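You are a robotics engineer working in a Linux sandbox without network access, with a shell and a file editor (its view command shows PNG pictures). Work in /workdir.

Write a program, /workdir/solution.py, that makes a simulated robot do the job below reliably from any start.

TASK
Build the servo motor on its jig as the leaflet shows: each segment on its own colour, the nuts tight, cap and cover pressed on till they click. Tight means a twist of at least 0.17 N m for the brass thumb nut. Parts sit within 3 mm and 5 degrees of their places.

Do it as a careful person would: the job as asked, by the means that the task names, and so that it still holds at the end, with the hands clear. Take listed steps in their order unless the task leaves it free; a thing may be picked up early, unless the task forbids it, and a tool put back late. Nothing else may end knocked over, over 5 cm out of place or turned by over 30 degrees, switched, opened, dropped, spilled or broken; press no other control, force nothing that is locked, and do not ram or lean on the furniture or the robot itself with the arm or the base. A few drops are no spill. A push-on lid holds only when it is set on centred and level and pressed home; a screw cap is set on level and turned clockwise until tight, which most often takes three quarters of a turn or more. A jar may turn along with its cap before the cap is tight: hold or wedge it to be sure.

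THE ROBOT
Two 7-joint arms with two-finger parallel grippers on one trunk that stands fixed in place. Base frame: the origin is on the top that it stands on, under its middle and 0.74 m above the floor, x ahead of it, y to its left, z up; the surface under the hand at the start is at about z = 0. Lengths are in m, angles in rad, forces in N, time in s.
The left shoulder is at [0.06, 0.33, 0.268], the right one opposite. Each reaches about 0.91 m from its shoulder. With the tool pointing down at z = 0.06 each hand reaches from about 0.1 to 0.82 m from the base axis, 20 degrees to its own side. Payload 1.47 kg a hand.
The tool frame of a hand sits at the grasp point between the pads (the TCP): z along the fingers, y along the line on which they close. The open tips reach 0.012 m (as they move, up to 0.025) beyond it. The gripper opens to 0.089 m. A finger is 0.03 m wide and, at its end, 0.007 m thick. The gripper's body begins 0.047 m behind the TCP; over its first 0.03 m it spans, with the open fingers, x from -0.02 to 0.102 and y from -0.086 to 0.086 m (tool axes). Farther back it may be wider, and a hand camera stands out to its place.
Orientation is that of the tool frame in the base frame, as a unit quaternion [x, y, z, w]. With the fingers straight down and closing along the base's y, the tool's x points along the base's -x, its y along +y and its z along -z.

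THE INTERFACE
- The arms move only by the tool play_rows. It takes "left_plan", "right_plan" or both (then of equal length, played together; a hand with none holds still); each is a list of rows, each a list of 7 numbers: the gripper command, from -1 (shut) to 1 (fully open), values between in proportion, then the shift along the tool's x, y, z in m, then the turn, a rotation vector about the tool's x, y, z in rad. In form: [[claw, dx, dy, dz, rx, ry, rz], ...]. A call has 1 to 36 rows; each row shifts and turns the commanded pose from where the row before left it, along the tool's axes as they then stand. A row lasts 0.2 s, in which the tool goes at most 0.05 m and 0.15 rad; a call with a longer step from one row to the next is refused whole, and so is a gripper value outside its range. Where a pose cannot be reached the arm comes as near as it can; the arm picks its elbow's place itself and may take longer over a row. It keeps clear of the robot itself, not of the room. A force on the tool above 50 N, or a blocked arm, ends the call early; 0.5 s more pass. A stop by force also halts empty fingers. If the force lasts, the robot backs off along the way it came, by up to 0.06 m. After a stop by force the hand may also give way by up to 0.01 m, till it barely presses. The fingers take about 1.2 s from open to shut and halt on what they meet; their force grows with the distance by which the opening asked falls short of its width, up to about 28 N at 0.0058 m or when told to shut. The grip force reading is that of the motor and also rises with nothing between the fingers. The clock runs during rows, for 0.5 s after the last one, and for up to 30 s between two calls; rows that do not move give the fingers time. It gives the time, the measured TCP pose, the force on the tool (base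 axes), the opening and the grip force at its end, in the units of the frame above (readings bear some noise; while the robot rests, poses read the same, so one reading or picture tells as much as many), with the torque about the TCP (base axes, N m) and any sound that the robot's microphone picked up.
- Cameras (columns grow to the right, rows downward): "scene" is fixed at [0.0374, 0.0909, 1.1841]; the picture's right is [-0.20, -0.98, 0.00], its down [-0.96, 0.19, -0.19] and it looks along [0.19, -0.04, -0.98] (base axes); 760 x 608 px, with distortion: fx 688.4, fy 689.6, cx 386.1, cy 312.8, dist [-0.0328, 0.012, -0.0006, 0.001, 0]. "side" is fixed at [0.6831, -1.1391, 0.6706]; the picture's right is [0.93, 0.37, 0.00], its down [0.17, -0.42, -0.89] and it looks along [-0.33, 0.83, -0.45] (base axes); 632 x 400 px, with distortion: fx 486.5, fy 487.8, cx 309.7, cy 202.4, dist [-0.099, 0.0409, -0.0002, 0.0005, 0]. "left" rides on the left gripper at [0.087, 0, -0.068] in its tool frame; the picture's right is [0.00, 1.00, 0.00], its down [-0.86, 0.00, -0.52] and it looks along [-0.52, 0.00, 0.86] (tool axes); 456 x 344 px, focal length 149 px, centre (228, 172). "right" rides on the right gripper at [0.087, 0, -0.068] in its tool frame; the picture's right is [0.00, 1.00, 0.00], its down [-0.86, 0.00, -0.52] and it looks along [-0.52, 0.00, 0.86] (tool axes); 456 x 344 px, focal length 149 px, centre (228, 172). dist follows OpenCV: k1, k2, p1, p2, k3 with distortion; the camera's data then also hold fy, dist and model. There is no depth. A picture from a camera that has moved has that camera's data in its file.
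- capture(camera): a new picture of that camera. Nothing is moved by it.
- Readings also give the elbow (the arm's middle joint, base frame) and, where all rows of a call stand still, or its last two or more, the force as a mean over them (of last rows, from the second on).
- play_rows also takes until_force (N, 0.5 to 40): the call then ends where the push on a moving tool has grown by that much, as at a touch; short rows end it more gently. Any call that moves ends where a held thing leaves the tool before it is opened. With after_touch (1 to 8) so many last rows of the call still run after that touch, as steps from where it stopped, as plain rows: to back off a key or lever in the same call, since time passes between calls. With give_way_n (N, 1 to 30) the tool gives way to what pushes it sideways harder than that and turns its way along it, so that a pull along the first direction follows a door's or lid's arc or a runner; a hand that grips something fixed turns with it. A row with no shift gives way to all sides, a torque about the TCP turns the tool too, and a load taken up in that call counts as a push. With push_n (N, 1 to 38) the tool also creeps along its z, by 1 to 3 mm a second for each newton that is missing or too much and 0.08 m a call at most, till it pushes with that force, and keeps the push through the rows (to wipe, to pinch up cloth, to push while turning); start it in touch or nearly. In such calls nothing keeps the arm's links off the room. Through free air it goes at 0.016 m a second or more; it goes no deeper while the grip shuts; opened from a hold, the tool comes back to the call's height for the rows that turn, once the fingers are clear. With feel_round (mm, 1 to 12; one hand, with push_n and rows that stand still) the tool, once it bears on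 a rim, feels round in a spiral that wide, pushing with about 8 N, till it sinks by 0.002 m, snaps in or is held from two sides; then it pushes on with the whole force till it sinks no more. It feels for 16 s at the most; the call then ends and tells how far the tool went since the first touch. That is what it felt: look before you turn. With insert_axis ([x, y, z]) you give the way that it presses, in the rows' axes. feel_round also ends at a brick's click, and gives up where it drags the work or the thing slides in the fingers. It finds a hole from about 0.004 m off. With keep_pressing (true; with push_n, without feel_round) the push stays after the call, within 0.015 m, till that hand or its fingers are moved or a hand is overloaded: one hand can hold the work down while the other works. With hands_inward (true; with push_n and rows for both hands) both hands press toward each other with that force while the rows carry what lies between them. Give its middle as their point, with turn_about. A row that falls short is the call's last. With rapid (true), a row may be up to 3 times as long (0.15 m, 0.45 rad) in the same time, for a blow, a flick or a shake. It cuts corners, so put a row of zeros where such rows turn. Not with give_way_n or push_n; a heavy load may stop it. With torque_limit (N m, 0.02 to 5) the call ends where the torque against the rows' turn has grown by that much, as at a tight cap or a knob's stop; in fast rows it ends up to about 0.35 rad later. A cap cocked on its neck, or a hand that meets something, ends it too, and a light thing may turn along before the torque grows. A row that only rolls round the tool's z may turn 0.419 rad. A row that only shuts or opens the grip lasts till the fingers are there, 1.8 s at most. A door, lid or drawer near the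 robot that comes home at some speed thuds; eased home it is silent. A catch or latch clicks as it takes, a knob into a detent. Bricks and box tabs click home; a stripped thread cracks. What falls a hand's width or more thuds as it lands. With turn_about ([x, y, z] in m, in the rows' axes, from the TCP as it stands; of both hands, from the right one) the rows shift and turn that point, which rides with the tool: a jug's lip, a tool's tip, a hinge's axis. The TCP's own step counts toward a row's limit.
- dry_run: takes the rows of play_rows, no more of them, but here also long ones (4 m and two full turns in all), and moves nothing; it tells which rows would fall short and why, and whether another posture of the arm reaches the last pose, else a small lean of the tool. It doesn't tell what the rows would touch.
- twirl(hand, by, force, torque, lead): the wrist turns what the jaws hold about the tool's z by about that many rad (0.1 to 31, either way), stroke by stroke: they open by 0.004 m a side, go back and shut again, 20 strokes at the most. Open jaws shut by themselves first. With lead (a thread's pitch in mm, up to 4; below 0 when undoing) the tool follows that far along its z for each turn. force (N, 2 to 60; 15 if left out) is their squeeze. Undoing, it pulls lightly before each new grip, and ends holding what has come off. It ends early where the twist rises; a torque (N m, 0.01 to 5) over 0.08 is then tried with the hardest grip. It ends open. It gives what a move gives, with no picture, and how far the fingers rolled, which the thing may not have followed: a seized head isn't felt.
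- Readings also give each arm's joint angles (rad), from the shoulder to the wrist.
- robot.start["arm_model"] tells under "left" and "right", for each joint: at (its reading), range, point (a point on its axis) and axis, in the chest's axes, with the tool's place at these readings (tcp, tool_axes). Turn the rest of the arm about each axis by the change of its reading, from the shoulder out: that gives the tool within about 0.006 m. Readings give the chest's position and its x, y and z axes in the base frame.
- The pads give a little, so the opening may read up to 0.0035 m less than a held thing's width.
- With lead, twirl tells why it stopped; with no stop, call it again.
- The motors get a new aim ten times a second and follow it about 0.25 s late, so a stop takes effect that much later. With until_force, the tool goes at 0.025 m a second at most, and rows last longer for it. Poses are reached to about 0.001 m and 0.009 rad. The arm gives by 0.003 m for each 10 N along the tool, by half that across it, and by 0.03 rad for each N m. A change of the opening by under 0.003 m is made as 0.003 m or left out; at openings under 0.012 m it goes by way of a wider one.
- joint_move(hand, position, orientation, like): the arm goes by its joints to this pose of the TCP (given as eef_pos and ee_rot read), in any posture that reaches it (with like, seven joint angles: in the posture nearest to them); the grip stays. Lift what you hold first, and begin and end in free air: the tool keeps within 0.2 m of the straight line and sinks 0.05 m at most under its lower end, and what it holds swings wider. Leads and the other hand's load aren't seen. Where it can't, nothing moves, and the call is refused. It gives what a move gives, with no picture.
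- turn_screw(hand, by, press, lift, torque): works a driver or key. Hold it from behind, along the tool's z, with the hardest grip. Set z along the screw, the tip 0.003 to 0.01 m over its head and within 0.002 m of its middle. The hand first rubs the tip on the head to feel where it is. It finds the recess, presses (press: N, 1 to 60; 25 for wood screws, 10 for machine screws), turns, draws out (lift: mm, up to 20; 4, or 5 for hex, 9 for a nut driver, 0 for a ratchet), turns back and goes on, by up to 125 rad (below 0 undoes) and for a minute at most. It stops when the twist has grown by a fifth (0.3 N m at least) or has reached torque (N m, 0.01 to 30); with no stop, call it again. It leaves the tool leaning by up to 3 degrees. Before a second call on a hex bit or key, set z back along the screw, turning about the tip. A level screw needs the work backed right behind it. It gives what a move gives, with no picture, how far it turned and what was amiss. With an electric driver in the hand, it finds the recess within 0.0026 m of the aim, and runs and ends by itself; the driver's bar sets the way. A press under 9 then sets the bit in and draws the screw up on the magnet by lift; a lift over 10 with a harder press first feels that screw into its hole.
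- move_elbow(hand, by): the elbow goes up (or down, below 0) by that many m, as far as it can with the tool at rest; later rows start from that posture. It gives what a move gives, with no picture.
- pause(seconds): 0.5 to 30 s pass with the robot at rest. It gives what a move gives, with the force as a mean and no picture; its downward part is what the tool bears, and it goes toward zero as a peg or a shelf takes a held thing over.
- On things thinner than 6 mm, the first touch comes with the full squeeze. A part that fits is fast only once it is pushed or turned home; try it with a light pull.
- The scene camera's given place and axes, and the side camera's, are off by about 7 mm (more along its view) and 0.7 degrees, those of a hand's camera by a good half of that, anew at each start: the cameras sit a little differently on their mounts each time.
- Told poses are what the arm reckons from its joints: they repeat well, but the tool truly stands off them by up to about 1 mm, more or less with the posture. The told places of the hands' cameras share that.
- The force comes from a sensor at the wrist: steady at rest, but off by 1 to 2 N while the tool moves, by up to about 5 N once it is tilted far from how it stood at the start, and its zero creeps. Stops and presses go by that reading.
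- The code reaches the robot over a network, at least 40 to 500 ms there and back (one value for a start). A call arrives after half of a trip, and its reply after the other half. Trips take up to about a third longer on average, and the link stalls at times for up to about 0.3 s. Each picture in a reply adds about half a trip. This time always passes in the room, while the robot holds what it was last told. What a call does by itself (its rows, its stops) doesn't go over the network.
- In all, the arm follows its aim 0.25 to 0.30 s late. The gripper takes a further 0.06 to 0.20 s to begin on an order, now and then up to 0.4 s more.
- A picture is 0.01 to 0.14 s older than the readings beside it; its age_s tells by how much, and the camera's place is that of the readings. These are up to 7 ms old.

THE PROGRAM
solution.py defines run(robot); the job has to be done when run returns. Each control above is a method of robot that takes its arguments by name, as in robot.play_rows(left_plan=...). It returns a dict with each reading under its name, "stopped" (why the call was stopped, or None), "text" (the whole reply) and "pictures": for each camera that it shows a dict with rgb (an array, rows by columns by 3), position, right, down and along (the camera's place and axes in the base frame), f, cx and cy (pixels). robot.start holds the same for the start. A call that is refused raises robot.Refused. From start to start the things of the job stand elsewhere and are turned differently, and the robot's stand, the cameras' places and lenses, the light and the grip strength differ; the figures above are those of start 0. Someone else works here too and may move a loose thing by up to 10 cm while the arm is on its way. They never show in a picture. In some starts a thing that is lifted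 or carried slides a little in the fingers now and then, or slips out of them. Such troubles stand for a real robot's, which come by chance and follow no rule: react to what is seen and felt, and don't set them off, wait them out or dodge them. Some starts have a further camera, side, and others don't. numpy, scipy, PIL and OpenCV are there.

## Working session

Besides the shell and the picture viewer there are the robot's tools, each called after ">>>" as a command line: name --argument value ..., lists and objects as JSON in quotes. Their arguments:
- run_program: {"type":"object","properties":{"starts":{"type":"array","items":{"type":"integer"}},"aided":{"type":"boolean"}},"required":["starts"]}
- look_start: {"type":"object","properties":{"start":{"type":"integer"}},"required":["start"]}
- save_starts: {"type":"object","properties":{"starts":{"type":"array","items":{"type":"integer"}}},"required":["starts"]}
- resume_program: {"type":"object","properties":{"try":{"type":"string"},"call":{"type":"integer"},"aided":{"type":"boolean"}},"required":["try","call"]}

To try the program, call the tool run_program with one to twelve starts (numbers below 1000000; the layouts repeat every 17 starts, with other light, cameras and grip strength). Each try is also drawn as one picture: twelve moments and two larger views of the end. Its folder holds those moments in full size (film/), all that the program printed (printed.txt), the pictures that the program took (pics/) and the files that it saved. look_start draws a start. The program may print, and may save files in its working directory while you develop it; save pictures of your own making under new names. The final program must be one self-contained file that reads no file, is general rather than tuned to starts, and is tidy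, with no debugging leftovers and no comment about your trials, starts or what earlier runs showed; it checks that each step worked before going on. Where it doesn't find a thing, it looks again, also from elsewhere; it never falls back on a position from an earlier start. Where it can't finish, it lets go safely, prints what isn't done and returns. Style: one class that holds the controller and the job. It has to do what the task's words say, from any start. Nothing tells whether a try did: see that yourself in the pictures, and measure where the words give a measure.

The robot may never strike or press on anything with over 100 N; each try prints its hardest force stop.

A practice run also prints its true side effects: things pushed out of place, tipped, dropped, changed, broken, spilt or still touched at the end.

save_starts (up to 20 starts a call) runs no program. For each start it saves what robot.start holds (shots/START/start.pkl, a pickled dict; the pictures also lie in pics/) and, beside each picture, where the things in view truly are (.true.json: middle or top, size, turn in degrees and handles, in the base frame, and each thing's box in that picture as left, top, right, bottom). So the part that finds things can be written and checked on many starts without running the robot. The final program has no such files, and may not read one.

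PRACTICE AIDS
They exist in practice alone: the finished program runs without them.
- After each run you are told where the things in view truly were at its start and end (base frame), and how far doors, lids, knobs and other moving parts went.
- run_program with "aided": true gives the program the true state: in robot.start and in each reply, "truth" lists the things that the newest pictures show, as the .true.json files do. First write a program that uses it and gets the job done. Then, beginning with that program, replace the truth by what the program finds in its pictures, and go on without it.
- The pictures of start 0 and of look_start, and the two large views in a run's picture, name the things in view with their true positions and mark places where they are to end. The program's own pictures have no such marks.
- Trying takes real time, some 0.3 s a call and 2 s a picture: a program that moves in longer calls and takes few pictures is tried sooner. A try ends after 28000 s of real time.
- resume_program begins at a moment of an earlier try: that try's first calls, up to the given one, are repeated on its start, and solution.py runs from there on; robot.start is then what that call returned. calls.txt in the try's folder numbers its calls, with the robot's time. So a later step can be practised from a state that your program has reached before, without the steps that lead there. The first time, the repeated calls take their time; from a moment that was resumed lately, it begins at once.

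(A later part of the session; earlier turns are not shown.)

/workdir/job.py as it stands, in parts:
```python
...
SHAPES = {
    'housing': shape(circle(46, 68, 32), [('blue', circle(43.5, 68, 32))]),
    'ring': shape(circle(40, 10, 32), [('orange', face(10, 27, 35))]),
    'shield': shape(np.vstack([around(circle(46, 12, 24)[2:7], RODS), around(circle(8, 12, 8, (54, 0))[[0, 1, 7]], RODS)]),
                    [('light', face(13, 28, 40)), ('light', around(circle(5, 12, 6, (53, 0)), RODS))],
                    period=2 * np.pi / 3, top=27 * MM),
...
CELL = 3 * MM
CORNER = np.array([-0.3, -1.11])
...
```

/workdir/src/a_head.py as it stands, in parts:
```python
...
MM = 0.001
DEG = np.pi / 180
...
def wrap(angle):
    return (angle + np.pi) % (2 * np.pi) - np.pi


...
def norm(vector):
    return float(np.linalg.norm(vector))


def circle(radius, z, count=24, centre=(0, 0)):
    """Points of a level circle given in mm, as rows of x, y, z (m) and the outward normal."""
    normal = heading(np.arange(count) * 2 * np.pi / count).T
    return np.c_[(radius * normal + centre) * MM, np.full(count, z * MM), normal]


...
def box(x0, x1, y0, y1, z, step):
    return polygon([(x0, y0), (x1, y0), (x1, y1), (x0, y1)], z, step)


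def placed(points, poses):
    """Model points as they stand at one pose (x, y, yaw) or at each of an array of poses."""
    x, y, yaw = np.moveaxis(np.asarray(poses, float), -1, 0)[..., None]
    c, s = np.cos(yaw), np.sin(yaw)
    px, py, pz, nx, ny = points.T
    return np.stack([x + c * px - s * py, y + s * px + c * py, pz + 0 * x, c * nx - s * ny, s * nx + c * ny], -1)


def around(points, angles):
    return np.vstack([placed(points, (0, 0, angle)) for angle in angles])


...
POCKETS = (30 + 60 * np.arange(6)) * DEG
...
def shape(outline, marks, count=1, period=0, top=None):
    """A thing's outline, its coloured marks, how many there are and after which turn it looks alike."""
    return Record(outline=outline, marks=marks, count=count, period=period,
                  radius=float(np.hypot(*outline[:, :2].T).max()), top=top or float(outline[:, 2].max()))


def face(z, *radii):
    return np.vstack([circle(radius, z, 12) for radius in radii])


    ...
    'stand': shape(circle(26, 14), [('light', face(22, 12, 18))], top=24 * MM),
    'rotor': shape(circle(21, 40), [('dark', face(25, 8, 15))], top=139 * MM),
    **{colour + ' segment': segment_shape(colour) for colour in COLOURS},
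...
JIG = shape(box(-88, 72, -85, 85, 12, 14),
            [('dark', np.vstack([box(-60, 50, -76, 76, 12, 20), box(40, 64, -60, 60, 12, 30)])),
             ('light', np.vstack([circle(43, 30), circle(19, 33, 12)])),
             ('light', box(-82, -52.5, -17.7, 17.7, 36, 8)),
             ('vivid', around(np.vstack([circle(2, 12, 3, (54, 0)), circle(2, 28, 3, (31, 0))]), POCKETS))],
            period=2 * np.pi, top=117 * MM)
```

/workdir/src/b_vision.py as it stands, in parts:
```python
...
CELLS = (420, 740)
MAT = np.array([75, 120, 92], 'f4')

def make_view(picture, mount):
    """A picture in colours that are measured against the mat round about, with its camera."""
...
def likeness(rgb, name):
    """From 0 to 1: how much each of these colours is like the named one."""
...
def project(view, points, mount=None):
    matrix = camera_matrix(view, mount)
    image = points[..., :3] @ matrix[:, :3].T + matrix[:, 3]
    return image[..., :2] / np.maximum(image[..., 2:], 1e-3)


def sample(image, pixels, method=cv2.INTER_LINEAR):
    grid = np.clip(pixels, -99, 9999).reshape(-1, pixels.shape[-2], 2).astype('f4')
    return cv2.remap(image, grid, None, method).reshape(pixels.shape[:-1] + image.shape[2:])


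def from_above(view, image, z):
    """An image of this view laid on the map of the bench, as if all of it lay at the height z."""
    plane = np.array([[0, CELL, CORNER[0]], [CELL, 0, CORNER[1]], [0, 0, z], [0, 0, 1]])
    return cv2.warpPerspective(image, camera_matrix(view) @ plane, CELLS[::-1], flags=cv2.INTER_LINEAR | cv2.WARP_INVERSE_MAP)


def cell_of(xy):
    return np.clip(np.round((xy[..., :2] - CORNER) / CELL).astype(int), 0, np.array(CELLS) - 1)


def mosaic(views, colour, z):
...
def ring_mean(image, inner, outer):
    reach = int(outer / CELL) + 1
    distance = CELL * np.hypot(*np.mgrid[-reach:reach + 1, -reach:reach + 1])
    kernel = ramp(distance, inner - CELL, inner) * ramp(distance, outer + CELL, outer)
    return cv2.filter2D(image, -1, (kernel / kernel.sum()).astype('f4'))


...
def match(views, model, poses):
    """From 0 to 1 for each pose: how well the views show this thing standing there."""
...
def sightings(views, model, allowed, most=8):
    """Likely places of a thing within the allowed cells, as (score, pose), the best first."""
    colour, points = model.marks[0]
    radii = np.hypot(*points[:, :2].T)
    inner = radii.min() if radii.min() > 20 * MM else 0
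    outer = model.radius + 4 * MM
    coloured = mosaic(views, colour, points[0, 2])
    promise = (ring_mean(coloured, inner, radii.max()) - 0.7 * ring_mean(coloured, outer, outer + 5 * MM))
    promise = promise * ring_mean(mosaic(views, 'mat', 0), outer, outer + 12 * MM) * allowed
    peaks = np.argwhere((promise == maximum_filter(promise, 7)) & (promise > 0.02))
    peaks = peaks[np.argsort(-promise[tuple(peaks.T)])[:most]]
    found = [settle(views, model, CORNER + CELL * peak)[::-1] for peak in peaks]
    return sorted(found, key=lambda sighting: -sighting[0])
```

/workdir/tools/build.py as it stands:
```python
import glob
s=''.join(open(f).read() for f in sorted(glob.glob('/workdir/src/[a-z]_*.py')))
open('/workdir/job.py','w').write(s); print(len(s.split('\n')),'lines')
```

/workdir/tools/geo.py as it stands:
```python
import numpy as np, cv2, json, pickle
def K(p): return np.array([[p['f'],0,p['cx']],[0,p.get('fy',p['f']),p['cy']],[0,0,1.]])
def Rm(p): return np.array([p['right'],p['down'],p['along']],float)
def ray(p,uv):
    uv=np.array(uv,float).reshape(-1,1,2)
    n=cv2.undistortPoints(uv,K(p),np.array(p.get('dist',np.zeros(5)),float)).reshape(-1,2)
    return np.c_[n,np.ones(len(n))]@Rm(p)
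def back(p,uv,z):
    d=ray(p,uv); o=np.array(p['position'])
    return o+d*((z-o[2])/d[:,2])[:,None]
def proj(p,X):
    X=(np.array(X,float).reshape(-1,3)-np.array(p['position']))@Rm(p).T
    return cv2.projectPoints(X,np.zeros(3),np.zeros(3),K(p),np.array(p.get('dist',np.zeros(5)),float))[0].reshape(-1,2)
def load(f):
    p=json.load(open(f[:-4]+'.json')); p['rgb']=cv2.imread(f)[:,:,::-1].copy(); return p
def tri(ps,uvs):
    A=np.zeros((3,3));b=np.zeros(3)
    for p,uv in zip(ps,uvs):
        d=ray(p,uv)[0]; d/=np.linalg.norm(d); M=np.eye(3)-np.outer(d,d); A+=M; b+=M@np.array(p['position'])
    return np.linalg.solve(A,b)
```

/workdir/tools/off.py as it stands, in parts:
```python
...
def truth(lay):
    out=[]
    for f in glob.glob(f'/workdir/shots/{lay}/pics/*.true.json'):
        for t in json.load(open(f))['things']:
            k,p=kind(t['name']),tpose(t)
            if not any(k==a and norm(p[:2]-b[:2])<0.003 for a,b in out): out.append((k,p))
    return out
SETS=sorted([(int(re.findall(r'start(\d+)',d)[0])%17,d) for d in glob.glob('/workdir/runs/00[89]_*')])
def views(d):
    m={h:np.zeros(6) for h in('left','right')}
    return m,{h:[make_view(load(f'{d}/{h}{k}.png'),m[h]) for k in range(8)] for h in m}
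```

```bash
cd /workdir && cat >> src/a_head.py <<'E'
JIG_TABS = around(box(49, 59, -7.2, 7.2, 12, 3.5), POCKETS)
JIG_RIMS = np.vstack([box(-88, 72, -85, 85, 12, 11), box(-83.2, -51.3, -18.9, 18.9, 36, 6), circle(46, 28, 48)]
                     + [circle(5.8, 13, 10, (x, y)) for x in (-76.4, 60.3) for y in (-73.4, 73.4)])
E
cat >> src/b_vision.py <<'E'


def edges_in(view, points, mount, reach):
    """For outline points: whether an edge shows within `reach` pixels, where it is, and its normal."""
    normals = np.c_[points[:, 3:], np.zeros(len(points))] * 0.1 * MM
    pixels = project(view, points, mount)
    along = project(view, points[:, :3] + np.cross([0, 0, 1], normals), mount) - pixels
    across = along[:, ::-1] * (1, -1) / (np.linalg.norm(along, axis=1, keepdims=True) + 1e-12)
    across *= np.sign(((project(view, points[:, :3] + normals, mount) - pixels) * across).sum(1, keepdims=True))
    steps = np.arange(-reach - 1, reach + 2.1, 0.25)
    line = sample(view.raw, pixels[:, None] + steps[:, None] * across[:, None], cv2.INTER_CUBIC)
    change = np.linalg.norm(line - line[:, -3:].mean(1, keepdims=True), axis=2)
    slope, steps = (change[:, :-6] - change[:, 6:]), steps[3:-3]
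    best = (slope * np.exp(-0.5 * (steps / reach) ** 2)).argmax(1)
    near = slope * (abs(steps - steps[best, None]) < 1.3)
    near = np.clip(near - 0.6 * near.max(1, keepdims=True), 1e-6, None)
    offset = (near * steps).sum(1) / near.sum(1)
    seen = (slope.max(1) > 12) & (abs(offset) < reach) & (sample(view.weight, pixels[None])[0] > 0.02)
    return seen, pixels + offset[:, None] * across, across


def fit_edges(views, rims, pose, spread, reaches, flats=np.zeros((0, 5))):
    """Fits a thing's pose (3 numbers) and the camera's mount (6) to its edges, each within its spread.

    Rims are top edges of walls and count only where the wall is hidden. Returns the nine numbers
    and the share of the edge points that agree with them.
    """
    model = np.vstack([rims, flats])
    start = np.r_[pose, views[0].mount]
    spread = np.r_[spread, np.zeros(9 - len(spread))]
    free = spread > 0

    def state(change):
        numbers = start.copy()
        numbers[free] += change * spread[free]
        return numbers

    def misfit(change):
        numbers = state(change)
        points = placed(model, numbers[:3])
        return np.concatenate([((project(view, points[seen], numbers[3:]) - pixels) * across).sum(1)
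                               for view, seen, pixels, across in found] + [0.5 * change])

    change = np.zeros(free.sum())
    for reach in reaches:
        numbers, found, expected = state(change), [], 0
        points = placed(model, numbers[:3])
        for view in views:
            seen, pixels, across = edges_in(view, points, numbers[3:], reach)
            towards = view.position - points[:, :3]
            shown = ((towards[:, :2] * points[:, 3:]).sum(1) < 0.08 * towards[:, 2]) | (np.arange(len(model)) >= len(rims))
            expected += (shown & (sample(view.weight, pixels[None])[0] > 0.02)).sum()
            seen &= shown
            found.append((view, seen, pixels[seen], across[seen]))
        change = least_squares(misfit, change, loss='cauchy', f_scale=max(0.4, reach / 4), max_nfev=10).x
    return state(change), float((abs(misfit(change)[:-len(change)]) < 0.8).sum() / max(expected, 1))
E
python3 tools/build.py; cat > /tmp/t2.py <<'E'
import sys; sys.path.insert(0,'/workdir/tools')
from off import *
import pickle
SP=np.r_[[.005,.005,.03],[.004]*3,[.007]*3]
for h in ('left','right'):
  for ks in (range(10),range(4),(1,2,3,4),(5,6,8),(0,7,9)):
    m=np.zeros(6); vs=[make_view(load(f'/workdir/runs/007_start0/{h}{k}.png'),m) for k in ks]
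    t=time.time();x,q=fit_edges(vs,JIG_RIMS,[.343,0.002,-.02],SP,(8,6,4,3,2,2),JIG_TABS); print(h,x*1000,round(q,2),round(time.time()-t,1))
out={}
for lay,d in SETS:
    m,V=views(d); vs=V['left']+V['right']
    j=sightings(vs,JIG,np.ones(CELLS),most=2)[0][1]
    for h in m:
        u=[v for v in V[h] if sample(v.weight,project(v,np.array([[[*j[:2],0]]])))[0,0]>.05]
        if not u: print(lay,h,'none'); continue
        x,q=fit_edges(u,JIG_RIMS,j,SP,(5,4,3,2,2),JIG_TABS); m[h][:]=x[3:]; print(lay,h,len(u),x*1000,round(q,2))
    out[lay]=(m,j)
pickle.dump(out,open('/workdir/v/survey_cal.pkl','wb'))
E
python3 /tmp/t2.py
```

```text
334 lines
left [339.3   0.1  -2.6   0.    2.5  -1.7  11.7  -7.9  -6.4] 0.75 0.2
left [339.3   0.1  -9.8   0.6   2.8  -1.6  10.5  -2.5 -11.6] 0.79 0.1
left [339.3   0.1   1.9   0.2   2.8  -1.5  10.5  -9.3  -1.9] 0.79 0.1
left [339.3  -0.   -8.1   1.    2.4  -1.8  11.   -1.5  -8.6] 0.66 0.1
left [339.4   0.5  -1.4   0.7   2.8  -1.5   9.5  -6.   -4.2] 0.79 0.1
right [340.9   0.   -1.2  -1.    0.1   3.4  -0.6   0.9  -2.7] 0.75 0.2
right [341.    0.2   6.8  -1.   -0.7   2.9   3.1  -2.4   4.6] 0.81 0.1
right [341.    0.1  -3.4  -0.7  -0.7   3.1   2.8   2.9  -4. ] 0.8 0.1
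right [340.7  -0.1  -0.2  -1.   -0.6   3.    5.5   0.3  -2.3] 0.64 0.1
right [341.1  -0.3 -17.2  -0.9   0.5   3.3  -1.2   6.9 -17.6] 0.81 0.1
0 left 5 [340.7   0.3   1.4  -2.    3.6  -0.9   5.9 -11.6  -4.3] 0.65
0 right 5 [342.5   1.7  -2.2   2.2   0.1   2.9  -3.3   7.3  -0.2] 0.65
1 left 5 [341.7 150.6   0.9  -5.1   2.3  -7.8   0.7  -3.9  -1.5] 0.63
1 right 4 [367.6 158.1  -7.4  51.   -5.   15.6 -42.4  87.4  18. ] 0.42
2 left 4 [ 341.5 -101.4   -1.7   -5.9   -1.     6.7    1.5   -7.4   -8.1] 0.64
2 right 5 [338.5 -99.9   0.3  -1.6   1.2  12.2   2.   -1.2   3.3] 0.58
3 left 4 [ 343.6 -151.4    2.7   -2.5   -3.8   -4.7   -5.1  -15.6   -3.2] 0.64
3 right 5 [ 340.3 -149.1    2.3   -3.1    6.1    5.2   -6.3   -8.9   -4.5] 0.65
4 left 3 [ 420.  -218.   788.8   -5.4    1.1   -4.    -3.4   -2.2    7. ] 0.68
4 right 5 [ 416.  -218.1  789.4    0.    -2.4   -3.6   -4.2    1.8   -0.6] 0.65
5 left 4 [ 341.9 -151.8    0.1   -2.8    1.7    7.2   -2.9  -10.5   -1.5] 0.62
5 right 5 [ 340.3 -149.6    1.5    1.4    4.6    4.8   -0.7   -6.3    1.3] 0.65
6 left 5 [343.2 -49.9   2.   -4.6   4.4   2.9  -4.7  -0.7   2.3] 0.57
6 right 5 [341.  -49.5  -2.1   4.7   5.2   1.9  -1.1   6.1  13.5] 0.57
7 left 4 [ 344.6 -252.3    0.4   -5.1   -5.4   -3.9   -7.3  -14.    -7.4] 0.65
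7 right 3 [ 339.6 -249.1    3.5   -0.2   -1.1    0.4    5.7  -13.3   -1. ] 0.64
8 left 5 [341.1  50.    3.7  -2.1   3.9   4.6  -0.5  -7.5   0.1] 0.64
8 right 5 [341.7  49.1  -1.9   2.5   0.4  -2.6   1.9   7.   11. ] 0.61
9 left 4 [ 343.1 -251.1    1.1   -0.7   -5.3    5.2   -3.2   -7.1   -3.9] 0.59
9 right 3 [ 341.2 -251.3   -3.4    0.5    0.1   -5.9    1.8    4.     3.7] 0.62
10 left 4 [ 293.3 -151.     4.8   -4.    -2.4    8.8    6.6  -20.8   -5.2] 0.57
10 right 4 [ 290.2 -149.3    1.    -1.1    4.5    1.7    3.6   -4.4   -2. ] 0.62
11 left 5 [ 342.9  -50.3 6286.9   -1.     0.4   -6.2   -2.9   -2.7    6.8] 0.66
11 right 5 [ 340.7  -49.2 6283.9    4.9    0.4   -0.9   -2.7    3.1    7.6] 0.67
12 left 4 [ 342.8 -148.6    7.2   -9.4    0.8    1.9  -13.9  -12.6    2.3] 0.59
12 right 5 [ 338.8 -150.4    1.2   -3.3   -0.6  -11.5    9.2   -1.2   -3.4] 0.62
13 left 4 [ 343.2 -150.     2.6   -5.6   -4.3   -0.2   -6.9  -11.6    4.8] 0.62
13 right 5 [ 339.8 -148.6    3.2    3.1    1.4   -1.3    4.1   -2.1    1.2] 0.57
14 left 5 [ 292.5 -100.1    1.6   -4.6    4.8   -0.1   -4.3   -2.1   -2.3] 0.65
14 right 4 [288.6 -99.6   2.3   3.2   1.6   2.    6.8  -4.1  -3.2] 0.56
15 left 4 [ 342.5 -100.2    1.4   -3.8   -0.8    3.9   -5.9   -4.2   -3.6] 0.6
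15 right 5 [ 340.5 -100.2    1.3   -2.9    4.3   -3.    -2.1   -5.2    2. ] 0.65
16 left 4 [ 342.7 -100.5    4.7   -4.7    3.5    1.    -6.3  -12.6   -3.6] 0.61
16 right 5 [338.6 -99.3   4.7  -0.2   4.1  -7.1  -3.7  -9.8   2.2] 0.66
```

```bash
cd /workdir && cat > /tmp/t3.py <<'E'
import sys; sys.path.insert(0,'/workdir/tools')
from off import *
import pickle
from multiprocessing import Pool
cal=pickle.load(open('/workdir/v/survey_cal.pkl','rb'))
def one(a):
    lay,d=a
    cv2.setNumThreads(1)
    m,V=views(d); vs=V['left']+V['right']; t=time.time()
    for h in m: m[h][:]=cal[lay][0][h] if norm(cal[lay][0][h][:3])<.02 else 0
    j=cal[lay][1]; T=truth(lay)
    G=CORNER+CELL*np.moveaxis(np.indices(CELLS),0,-1); L=placed(np.c_[(G-j[:2]).reshape(-1,2),np.zeros((G.size//2,3))],(0,0,-j[2])).reshape(*CELLS,5)
    allowed=~((abs(L[...,0]+.008)<.08)&(abs(L[...,1])<.085))
    out={}
    for k,mod in SHAPES.items(): out[k]=sightings(vs,mod,allowed,most=3+2*mod.count)
    return lay,out,T,time.time()-t
if __name__=='__main__':
    R=Pool(2).map(one,SETS); pickle.dump(R,open('/workdir/v/det.pkl','wb'))
    print('time',np.mean([r[3] for r in R]))
    for k in SHAPES:
        good=[];bad=[];err=[]
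        for lay,out,T,_ in R:
            tk=[p for a,p in T if a==k]
            if len(tk)<SHAPES[k].count:
                good+=[(s,lay) for s,p in out[k][:SHAPES[k].count]]; bad+=[(s,lay,'?') for s,p in out[k][SHAPES[k].count:]]; continue
            for p in tk:
                c=[(s,norm(q[:2]-p[:2])) for s,q in out[k] if norm(q[:2]-p[:2])<.012]
                good.append((c[0][0] if c else 0,lay)); err+=[c[0][1]*1000] if c else []
            for s,q in out[k]:
                if all(norm(q[:2]-p[:2])>.012 for p in tk):
                    a,p=min(T,key=lambda t:norm(t[1][:2]-q[:2])); bad.append((s,lay,a if norm(p[:2]-q[:2])<.04 else (q[:2]*1000).round().tolist()))
        good.sort();bad.sort(key=lambda b:-b[0])
        print(k,'med',round(np.median([g[0] for g in good]),2),'low',[(round(s,2),l) for s,l in good[:4]],'err',np.percentile(err or [0],[50,100]),'\n    bad',[(round(b[0],2),*b[1:]) for b in bad[:6]])
E
python3 /tmp/t3.py
```

```text
time 14.278684517916512
housing med 0.64 low [(0.52, 14), (0.54, 12), (0.56, 7), (0.57, 6)] err [2.3 3.9] 
    bad [(0.19, 9, [629.0, -723.0]), (0.15, 12, [623.0, -637.0]), (0.15, 3, [623.0, -637.0]), (0.14, 10, [574.0, -637.0]), (0.14, 5, [623.0, -637.0]), (0.11, 4, 'housing')]
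ring med 0.57 low [(0.44, 4), (0.47, 12), (0.52, 6), (0.53, 10)] err [2.  5.5] 
    bad [(0.04, 11, [291.0, 324.0]), (0.03, 1, [533.0, 528.0]), (0.03, 8, [651.0, 365.0]), (0.03, 8, [622.0, 457.0]), (0.03, 6, [564.0, 330.0]), (0.03, 8, [664.0, 419.0])]
shield med 0.73 low [(0.58, 1), (0.59, 9), (0.67, 7), (0.67, 14)] err [1.3 4.3] 
    bad [(0.32, 4, [75.0, -328.0]), (0.32, 13, [67.0, 315.0]), (0.32, 13, [67.0, 314.0]), (0.32, 8, [67.0, -316.0]), (0.31, 8, [67.0, 315.0]), (0.31, 5, [64.0, -319.0])]
stand med 0.65 low [(0.44, 9), (0.53, 6), (0.55, 11), (0.58, 15)] err [0. 0.] 
    bad [(0.46, 14, '?'), (0.41, 13, '?'), (0.41, 2, '?'), (0.39, 3, '?'), (0.38, 6, '?'), (0.37, 0, '?')]
rotor med 0.51 low [(0, 11), (0.31, 10), (0.37, 14), (0.45, 15)] err [2.  4.7] 
    bad [(0.57, 5, [436.0, 221.0]), (0.56, 3, [446.0, 204.0]), (0.55, 8, [375.0, 512.0]), (0.51, 4, [148.0, -41.0]), (0.49, 14, [194.0, 104.0]), (0.49, 12, [410.0, 242.0])]
red segment med 0.72 low [(0.49, 14), (0.51, 5), (0.56, 10), (0.56, 1)] err [2.1 4.7] 
    bad [(0.39, 11, 'seal'), (0.38, 4, 'seal'), (0.34, 6, 'seal'), (0.31, 3, 'seal'), (0.29, 12, 'seal'), (0.27, 15, 'seal')]
yellow segment med 0.63 low [(0.38, 16), (0.46, 13), (0.47, 5), (0.49, 10)] err [2.6 6.1] 
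    bad [(0.58, 3, [198.0, -651.0]), (0.5, 16, [227.0, -52.0]), (0.48, 13, [220.0, -33.0]), (0.48, 6, 'nut'), (0.48, 11, 'ring'), (0.47, 13, 'nut')]
green segment med 0.57 low [(0.36, 5), (0.38, 0), (0.4, 10), (0.44, 5)] err [2.3 6.4] 
    bad [(0.07, 1, [163.0, -111.0]), (0.06, 3, [487.0, -482.0]), (0.01, 12, 'green segment')]
nut med 0.71 low [(0.47, 12), (0.48, 15), (0.49, 5), (0.51, 12)] err [0. 0.] 
    bad [(0.53, 3, '?'), (0.49, 11, '?'), (0.48, 9, '?'), (0.47, 10, '?'), (0.47, 7, '?'), (0.47, 13, '?')]
seal med 0.79 low [(0.56, 8), (0.59, 7), (0.64, 13), (0.71, 1)] err [2.2 6.7] 
    bad [(0.46, 9, 'red segment'), (0.45, 2, 'red segment'), (0.42, 3, 'red segment'), (0.4, 6, 'red segment'), (0.38, 8, 'red segment'), (0.38, 6, 'red segment')]
cap med 0.79 low [(0.74, 13), (0.74, 1), (0.75, 3), (0.76, 16)] err [0. 0.] 
    bad [(0.54, 9, '?'), (0.49, 2, '?'), (0.47, 16, '?'), (0.46, 2, '?'), (0.46, 0, '?'), (0.44, 12, '?')]
pulley med 0.8 low [(0.72, 9), (0.76, 14), (0.76, 1), (0.76, 2)] err [1.5 4.6] 
    bad [(0.63, 10, 'bearing'), (0.56, 12, 'bearing'), (0.56, 13, 'bearing'), (0.54, 6, 'bearing'), (0.46, 8, 'bearing'), (0.44, 4, 'bearing')]
cover med 0.74 low [(0.62, 10), (0.64, 16), (0.65, 7), (0.68, 15)] err [0. 0.] 
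    bad [(0.52, 0, '?'), (0.46, 13, '?'), (0.46, 3, '?'), (0.46, 5, '?'), (0.44, 8, '?'), (0.44, 7, '?')]
bearing med 0.73 low [(0.56, 15), (0.58, 13), (0.64, 5), (0.66, 15)] err [1.8 3.9] 
    bad [(0.58, 7, 'pulley'), (0.57, 15, 'pulley'), (0.56, 4, 'pulley'), (0.55, 11, 'pulley'), (0.53, 5, 'pulley'), (0.52, 11, [91.0, 229.0])]
spacer med 0.82 low [(0.52, 3), (0.55, 1), (0.59, 6), (0.6, 13)] err [1.8 3.5] 
    bad [(0.5, 0, [430.0, 435.0]), (0.48, 11, [83.0, 222.0]), (0.48, 1, [423.0, 577.0]), (0.48, 1, [414.0, 600.0]), (0.47, 8, [361.0, 502.0]), (0.47, 0, [439.0, 418.0])]
```

```bash
cd /workdir && cat > /tmp/t4.py <<'E'
import sys; sys.path.insert(0,'/workdir/tools')
from off import *
import pickle
cal=pickle.load(open('/workdir/v/survey_cal.pkl','rb'))
ims=[]
for lay,d in SETS:
    if lay not in (0,1,4,10,11,14,15,3): continue
    m,V=views(d); vs=V['left']+V['right']
    for h in m: m[h][:]=cal[lay][0][h] if norm(cal[lay][0][h][:3])<.02 else 0
    p=[p for a,p in truth(lay) if a=='rotor'][0]; print(lay,p*1000)
    X=np.array([[[*p[:2],.05]]])
    vs.sort(key=lambda v:-sample(v.weight,project(v,X))[0,0])
    row=[]
    for v in vs[:3]:
        c=project(v,X)[0,0]; im=cv2.getRectSubPix(v.rgb,(70,70),tuple(c.astype(float))); im=cv2.resize(np.clip(im*.9,0,255).astype('u1'),None,fx=3.5,fy=3.5,interpolation=cv2.INTER_CUBIC)
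        for z in (0,.04,.063,.095,.139):
            q=(project(v,np.array([*p[:2],z]))-c+35)*3.5; cv2.circle(im,tuple(q.astype(int).tolist()),1,(255,0,0),-1)
        row.append(im)
    ims.append(np.vstack(row))
a=np.hstack(ims)[:,:,::-1]
b=np.hstack([cv2.resize(cv2.imread(f)[20:260,110:350],(490,490),interpolation=cv2.INTER_CUBIC) for f in ('/workdir/runs/010_start0/rotor_o.png','/workdir/runs/010_start0/rotor_o2.png','/workdir/runs/004_start0/rotor_s.png','/workdir/runs/004_start0/shield_s.png')])
cv2.imwrite('/workdir/v/a.png',np.vstack([a,b]))
E
python3 /tmp/t4.py
```

```text
0 [   79.   -170.  -1640.6]
1 [  274.    -52.  -1518.4]
3 [ 300.  -512.   174.5]
4 [ 779.  -413.  1396.3]
10 [  385.   -130.  -2460.9]
11 [ 388.  -154.  1413.7]
14 [ 385.   -33.  -314.2]
15 [239.  -33.   17.5]
```

View /workdir/v/a.png

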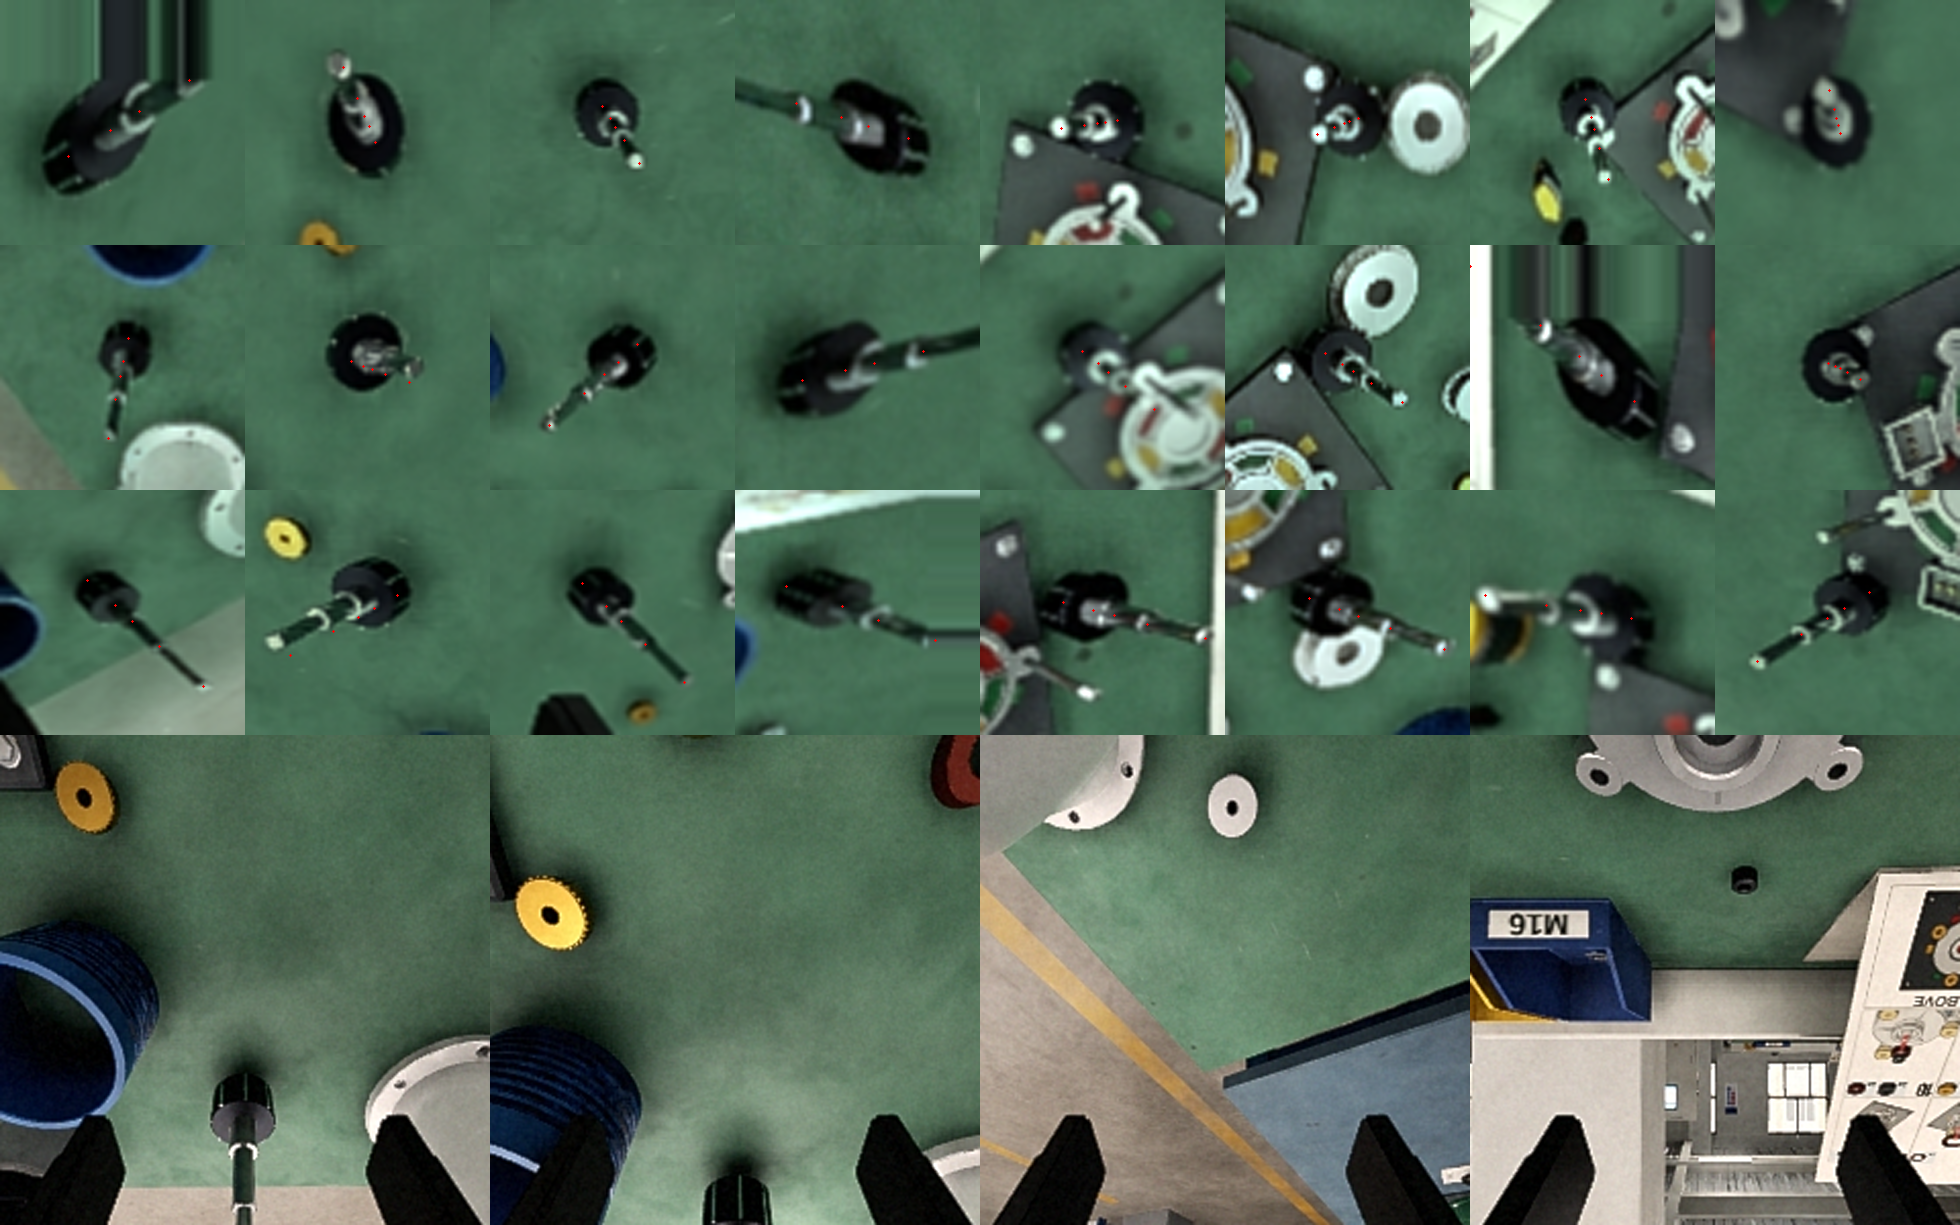

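```bash
cd /workdir && python3 - <<'E'
s=open('src/a_head.py').read()
s=s.replace("""shape(circle(21, 40), [('dark', face(25, 8, 15))], top=139 * MM),""","""shape(circle(21, 45), [('dark', face(45, 13, 17)), ('solid', np.vstack([circle(0, z, 1) for z in range(69, 140, 10)]))],
                   top=139 * MM),""")
open('src/a_head.py','w').write(s)
s=open('src/b_vision.py').read()
s=s.replace("""    coloured = mosaic(views, colour, points[0, 2])
""","""    coloured = mosaic(views, colour, points[0, 2]) * allowed.astype('f4')
""").replace("""promise * ring_mean(mosaic(views, 'mat', 0), outer, outer + 12 * MM) * allowed""","""promise * ring_mean(mosaic(views, 'mat', 0), outer, outer + 12 * MM) ** 0.7 * allowed""")
s=s.replace("""    return cv2.filter2D(image, -1, (kernel / kernel.sum()).astype('f4'))""","""    return np.maximum(cv2.filter2D(image, -1, (kernel / kernel.sum()).astype('f4')), 0)""")
s=s.replace("""

def edges_in(""","""

def recognise(views, wanted, allowed, least=0.2):
    \"\"\"Things of the wanted kinds ({kind: how many}) that the views show; each spot goes to its best match.\"\"\"
    seen = [(score, kind, pose) for kind, count in wanted.items()
            for score, pose in sightings(views, SHAPES[kind], allowed, 4 + 2 * count) if score > least]
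    things = []
    for score, kind, pose in sorted(seen, key=lambda sighting: -sighting[0]):
        taken = any(norm(pose[:2] - other.pose[:2]) < 0.6 * (SHAPES[kind].radius + SHAPES[other.kind].radius) + 5 * MM for other in things)
        if not taken and sum(other.kind == kind for other in things) < wanted[kind]:
            things.append(Record(kind=kind, pose=pose, score=score))
    return things


def edges_in(""")
open('src/b_vision.py','w').write(s)
E
python3 tools/build.py; cat > /tmp/t3.py <<'E'
import sys; sys.path.insert(0,'/workdir/tools')
from off import *
import pickle
from multiprocessing import Pool
cal=pickle.load(open('/workdir/v/survey_cal.pkl','rb'))
def one(a):
    lay,d=a
    cv2.setNumThreads(1)
    m,V=views(d); vs=V['left']+V['right']; t=time.time()
    for h in m: m[h][:]=cal[lay][0][h] if norm(cal[lay][0][h][:3])<.02 else 0
    j=cal[lay][1]; T=truth(lay)
    G=CORNER+CELL*np.moveaxis(np.indices(CELLS),0,-1); L=placed(np.c_[(G-j[:2]).reshape(-1,2),np.zeros((G.size//2,3))],(0,0,-j[2])).reshape(*CELLS,5)
    allowed=~((abs(L[...,0]+.008)<.08)&(abs(L[...,1])<.085))
    for y in (.33,-.33): allowed&=np.linalg.norm(G-[.06,y],axis=2)>.075
    return lay,recognise(vs,{k:s.count for k,s in SHAPES.items()},allowed),T,time.time()-t
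if __name__=='__main__':
    R=Pool(2).map(one,SETS); pickle.dump(R,open('/workdir/v/det.pkl','wb'))
    print('time',np.mean([r[3] for r in R]))
    for lay,th,T,_ in R:
        miss=[(k,p*1000) for k,p in T if not any(t.kind==k and norm(t.pose[:2]-p[:2])<.012 for t in th)]
        yaw=[round(wrap(t.pose[2]-p[2])/DEG) for k,p in T for t in th if 'segm' in k and t.kind==k and norm(t.pose[:2]-p[:2])<.012]
        print(lay,len(th),miss,[(t.kind,round(t.score,2)) for t in th[-3:]],yaw,[(t.pose[:2]-cal[lay][1][:2])*1000 for t in th if t.kind=='stand'])
E
python3 /tmp/t3.py
```

```text
347 lines
time 15.60447639577529
0 21 [] [('green segment', 0.54), ('rotor', 0.39), ('green segment', 0.38)] [-2, -8, -2, 5, -8, 0] [array([  58.1, -149.2])]
1 21 [] [('ring', 0.54), ('rotor', 0.53), ('yellow segment', 0.51)] [-3, -7, 7, 0, 177, -1] [array([  64.7, -144.7])]
2 21 [] [('green segment', 0.57), ('yellow segment', 0.53), ('rotor', 0.42)] [-3, 2, 2, -1, 2, 2] [array([  51.4, -152.7])]
3 21 [] [('rotor', 0.58), ('spacer', 0.52), ('green segment', 0.51)] [0, 1, 0, 1, -2, 0] [array([  58.9, -155.8])]
4 21 [] [('green segment', 0.49), ('green segment', 0.45), ('ring', 0.44)] [-1, 7, 2, 1, 4, 2] [array([149.3, -61.7])]
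5 21 [] [('yellow segment', 0.47), ('green segment', 0.44), ('green segment', 0.36)] [-173, -167, 2, -6, -4, -9] [array([  60.1, -157.3])]
6 21 [] [('ring', 0.52), ('green segment', 0.47), ('rotor', 0.35)] [-6, 1, -3, -1, 4, 1] [array([  59.7, -152.2])]
7 21 [] [('housing', 0.56), ('yellow segment', 0.53), ('rotor', 0.53)] [-2, -5, 177, 0, 3, 0] [array([  57.3, -156.3])]
8 21 [] [('green segment', 0.55), ('yellow segment', 0.54), ('rotor', 0.39)] [-1, -8, 3, 176, 174, 6] [array([  54.2, -146.5])]
9 21 [] [('green segment', 0.49), ('green segment', 0.46), ('stand', 0.44)] [2, 1, 2, -1, -180, 2] [array([  63.3, -148.2])]
10 21 [] [('yellow segment', 0.49), ('green segment', 0.4), ('rotor', 0.36)] [0, 176, 0, 2, -167, 178] [array([  57.8, -158.3])]
11 21 [] [('stand', 0.55), ('ring', 0.55), ('rotor', 0.26)] [3, -5, 2, -1, 3, -1] [array([  60.6, -153.8])]
12 21 [] [('nut', 0.51), ('nut', 0.47), ('ring', 0.47)] [6, 6, 3, -8, 2, 4] [array([  61.2, -152.3])]
13 21 [] [('ring', 0.57), ('yellow segment', 0.46), ('rotor', 0.27)] [1, -2, 2, -13, 3, -1] [array([  65. , -154.5])]
14 21 [] [('housing', 0.52), ('red segment', 0.49), ('rotor', 0.35)] [3, 2, -3, -179, 4, -178] [array([  62.8, -156.6])]
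15 21 [] [('green segment', 0.54), ('rotor', 0.49), ('nut', 0.48)] [0, 11, 1, -169, 0, -4] [array([  58.5, -152.3])]
16 21 [] [('green segment', 0.52), ('yellow segment', 0.38), ('rotor', 0.38)] [-17, 0, -1, 0, 2, -3] [array([  58.4, -149. ])]
```

```bash
cd /workdir && python3 - <<'E'
s=open('src/b_vision.py').read()
s=s.replace("""

def edges_in(""","""

def carve(views):
    \"\"\"For each cell the lowest height at which some view sees through to the mat.\"\"\"
    heights = np.full(CELLS, TALLEST, 'f4')
    mats = [cv2.erode((likeness(view.rgb, 'mat') > 0.4) * np.sign(view.weight), np.ones((3, 3))) for view in views]
    for z in np.arange(TALLEST, -MM, -10 * MM):
        for view, mat in zip(views, mats):
            if view.position[2] > z + 30 * MM:
                heights[from_above(view, mat, z) > 0.5] = max(z, 0)
    return heights


def edges_in(""").replace("MAT = np","TALLEST = 0.3\nMAT = np")
open('src/b_vision.py','w').write(s)
E
python3 tools/build.py; cat > /tmp/t5.py <<'E'
import sys; sys.path.insert(0,'/workdir/tools')
from off import *
import pickle
cal=pickle.load(open('/workdir/v/survey_cal.pkl','rb')); det={r[0]:r[1] for r in pickle.load(open('/workdir/v/det.pkl','rb'))}
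ims=[];HH={}
for lay,d in SETS:
    m,V=views(d); vs=V['left']+V['right']; t=time.time()
    for h in m: m[h][:]=cal[lay][0][h] if norm(cal[lay][0][h][:3])<.02 else 0
    H=carve(vs); HH[lay]=H
    im=cv2.applyColorMap((H/.3*255).astype('u1'),cv2.COLORMAP_JET)
    for th in det[lay]: cv2.circle(im,tuple(cell_of(th.pose)[::-1].tolist()),int(SHAPES[th.kind].radius/CELL),(255,255,255),1)
    for y in (.33,-.33): cv2.circle(im,tuple(cell_of(np.array([.06,y]))[::-1].tolist()),int(.72/CELL),(0,0,0),1)
    im=im[60:400,60:680][::-1,::-1].copy(); cv2.putText(im,str(lay),(5,25),0,1,(255,255,255),2); ims.append(im)
print(time.time()-t); pickle.dump(HH,open('/workdir/v/H.pkl','wb'))
ims=[ims[i] for i in (0,1,2,3,4,7,8,10,13)]
cv2.imwrite('/workdir/v/a.png',np.vstack([np.hstack(ims[i:i+3]) for i in (0,3,6)]))
E
python3 /tmp/t5.py
```

```text
359 lines
1.2442591190338135
```

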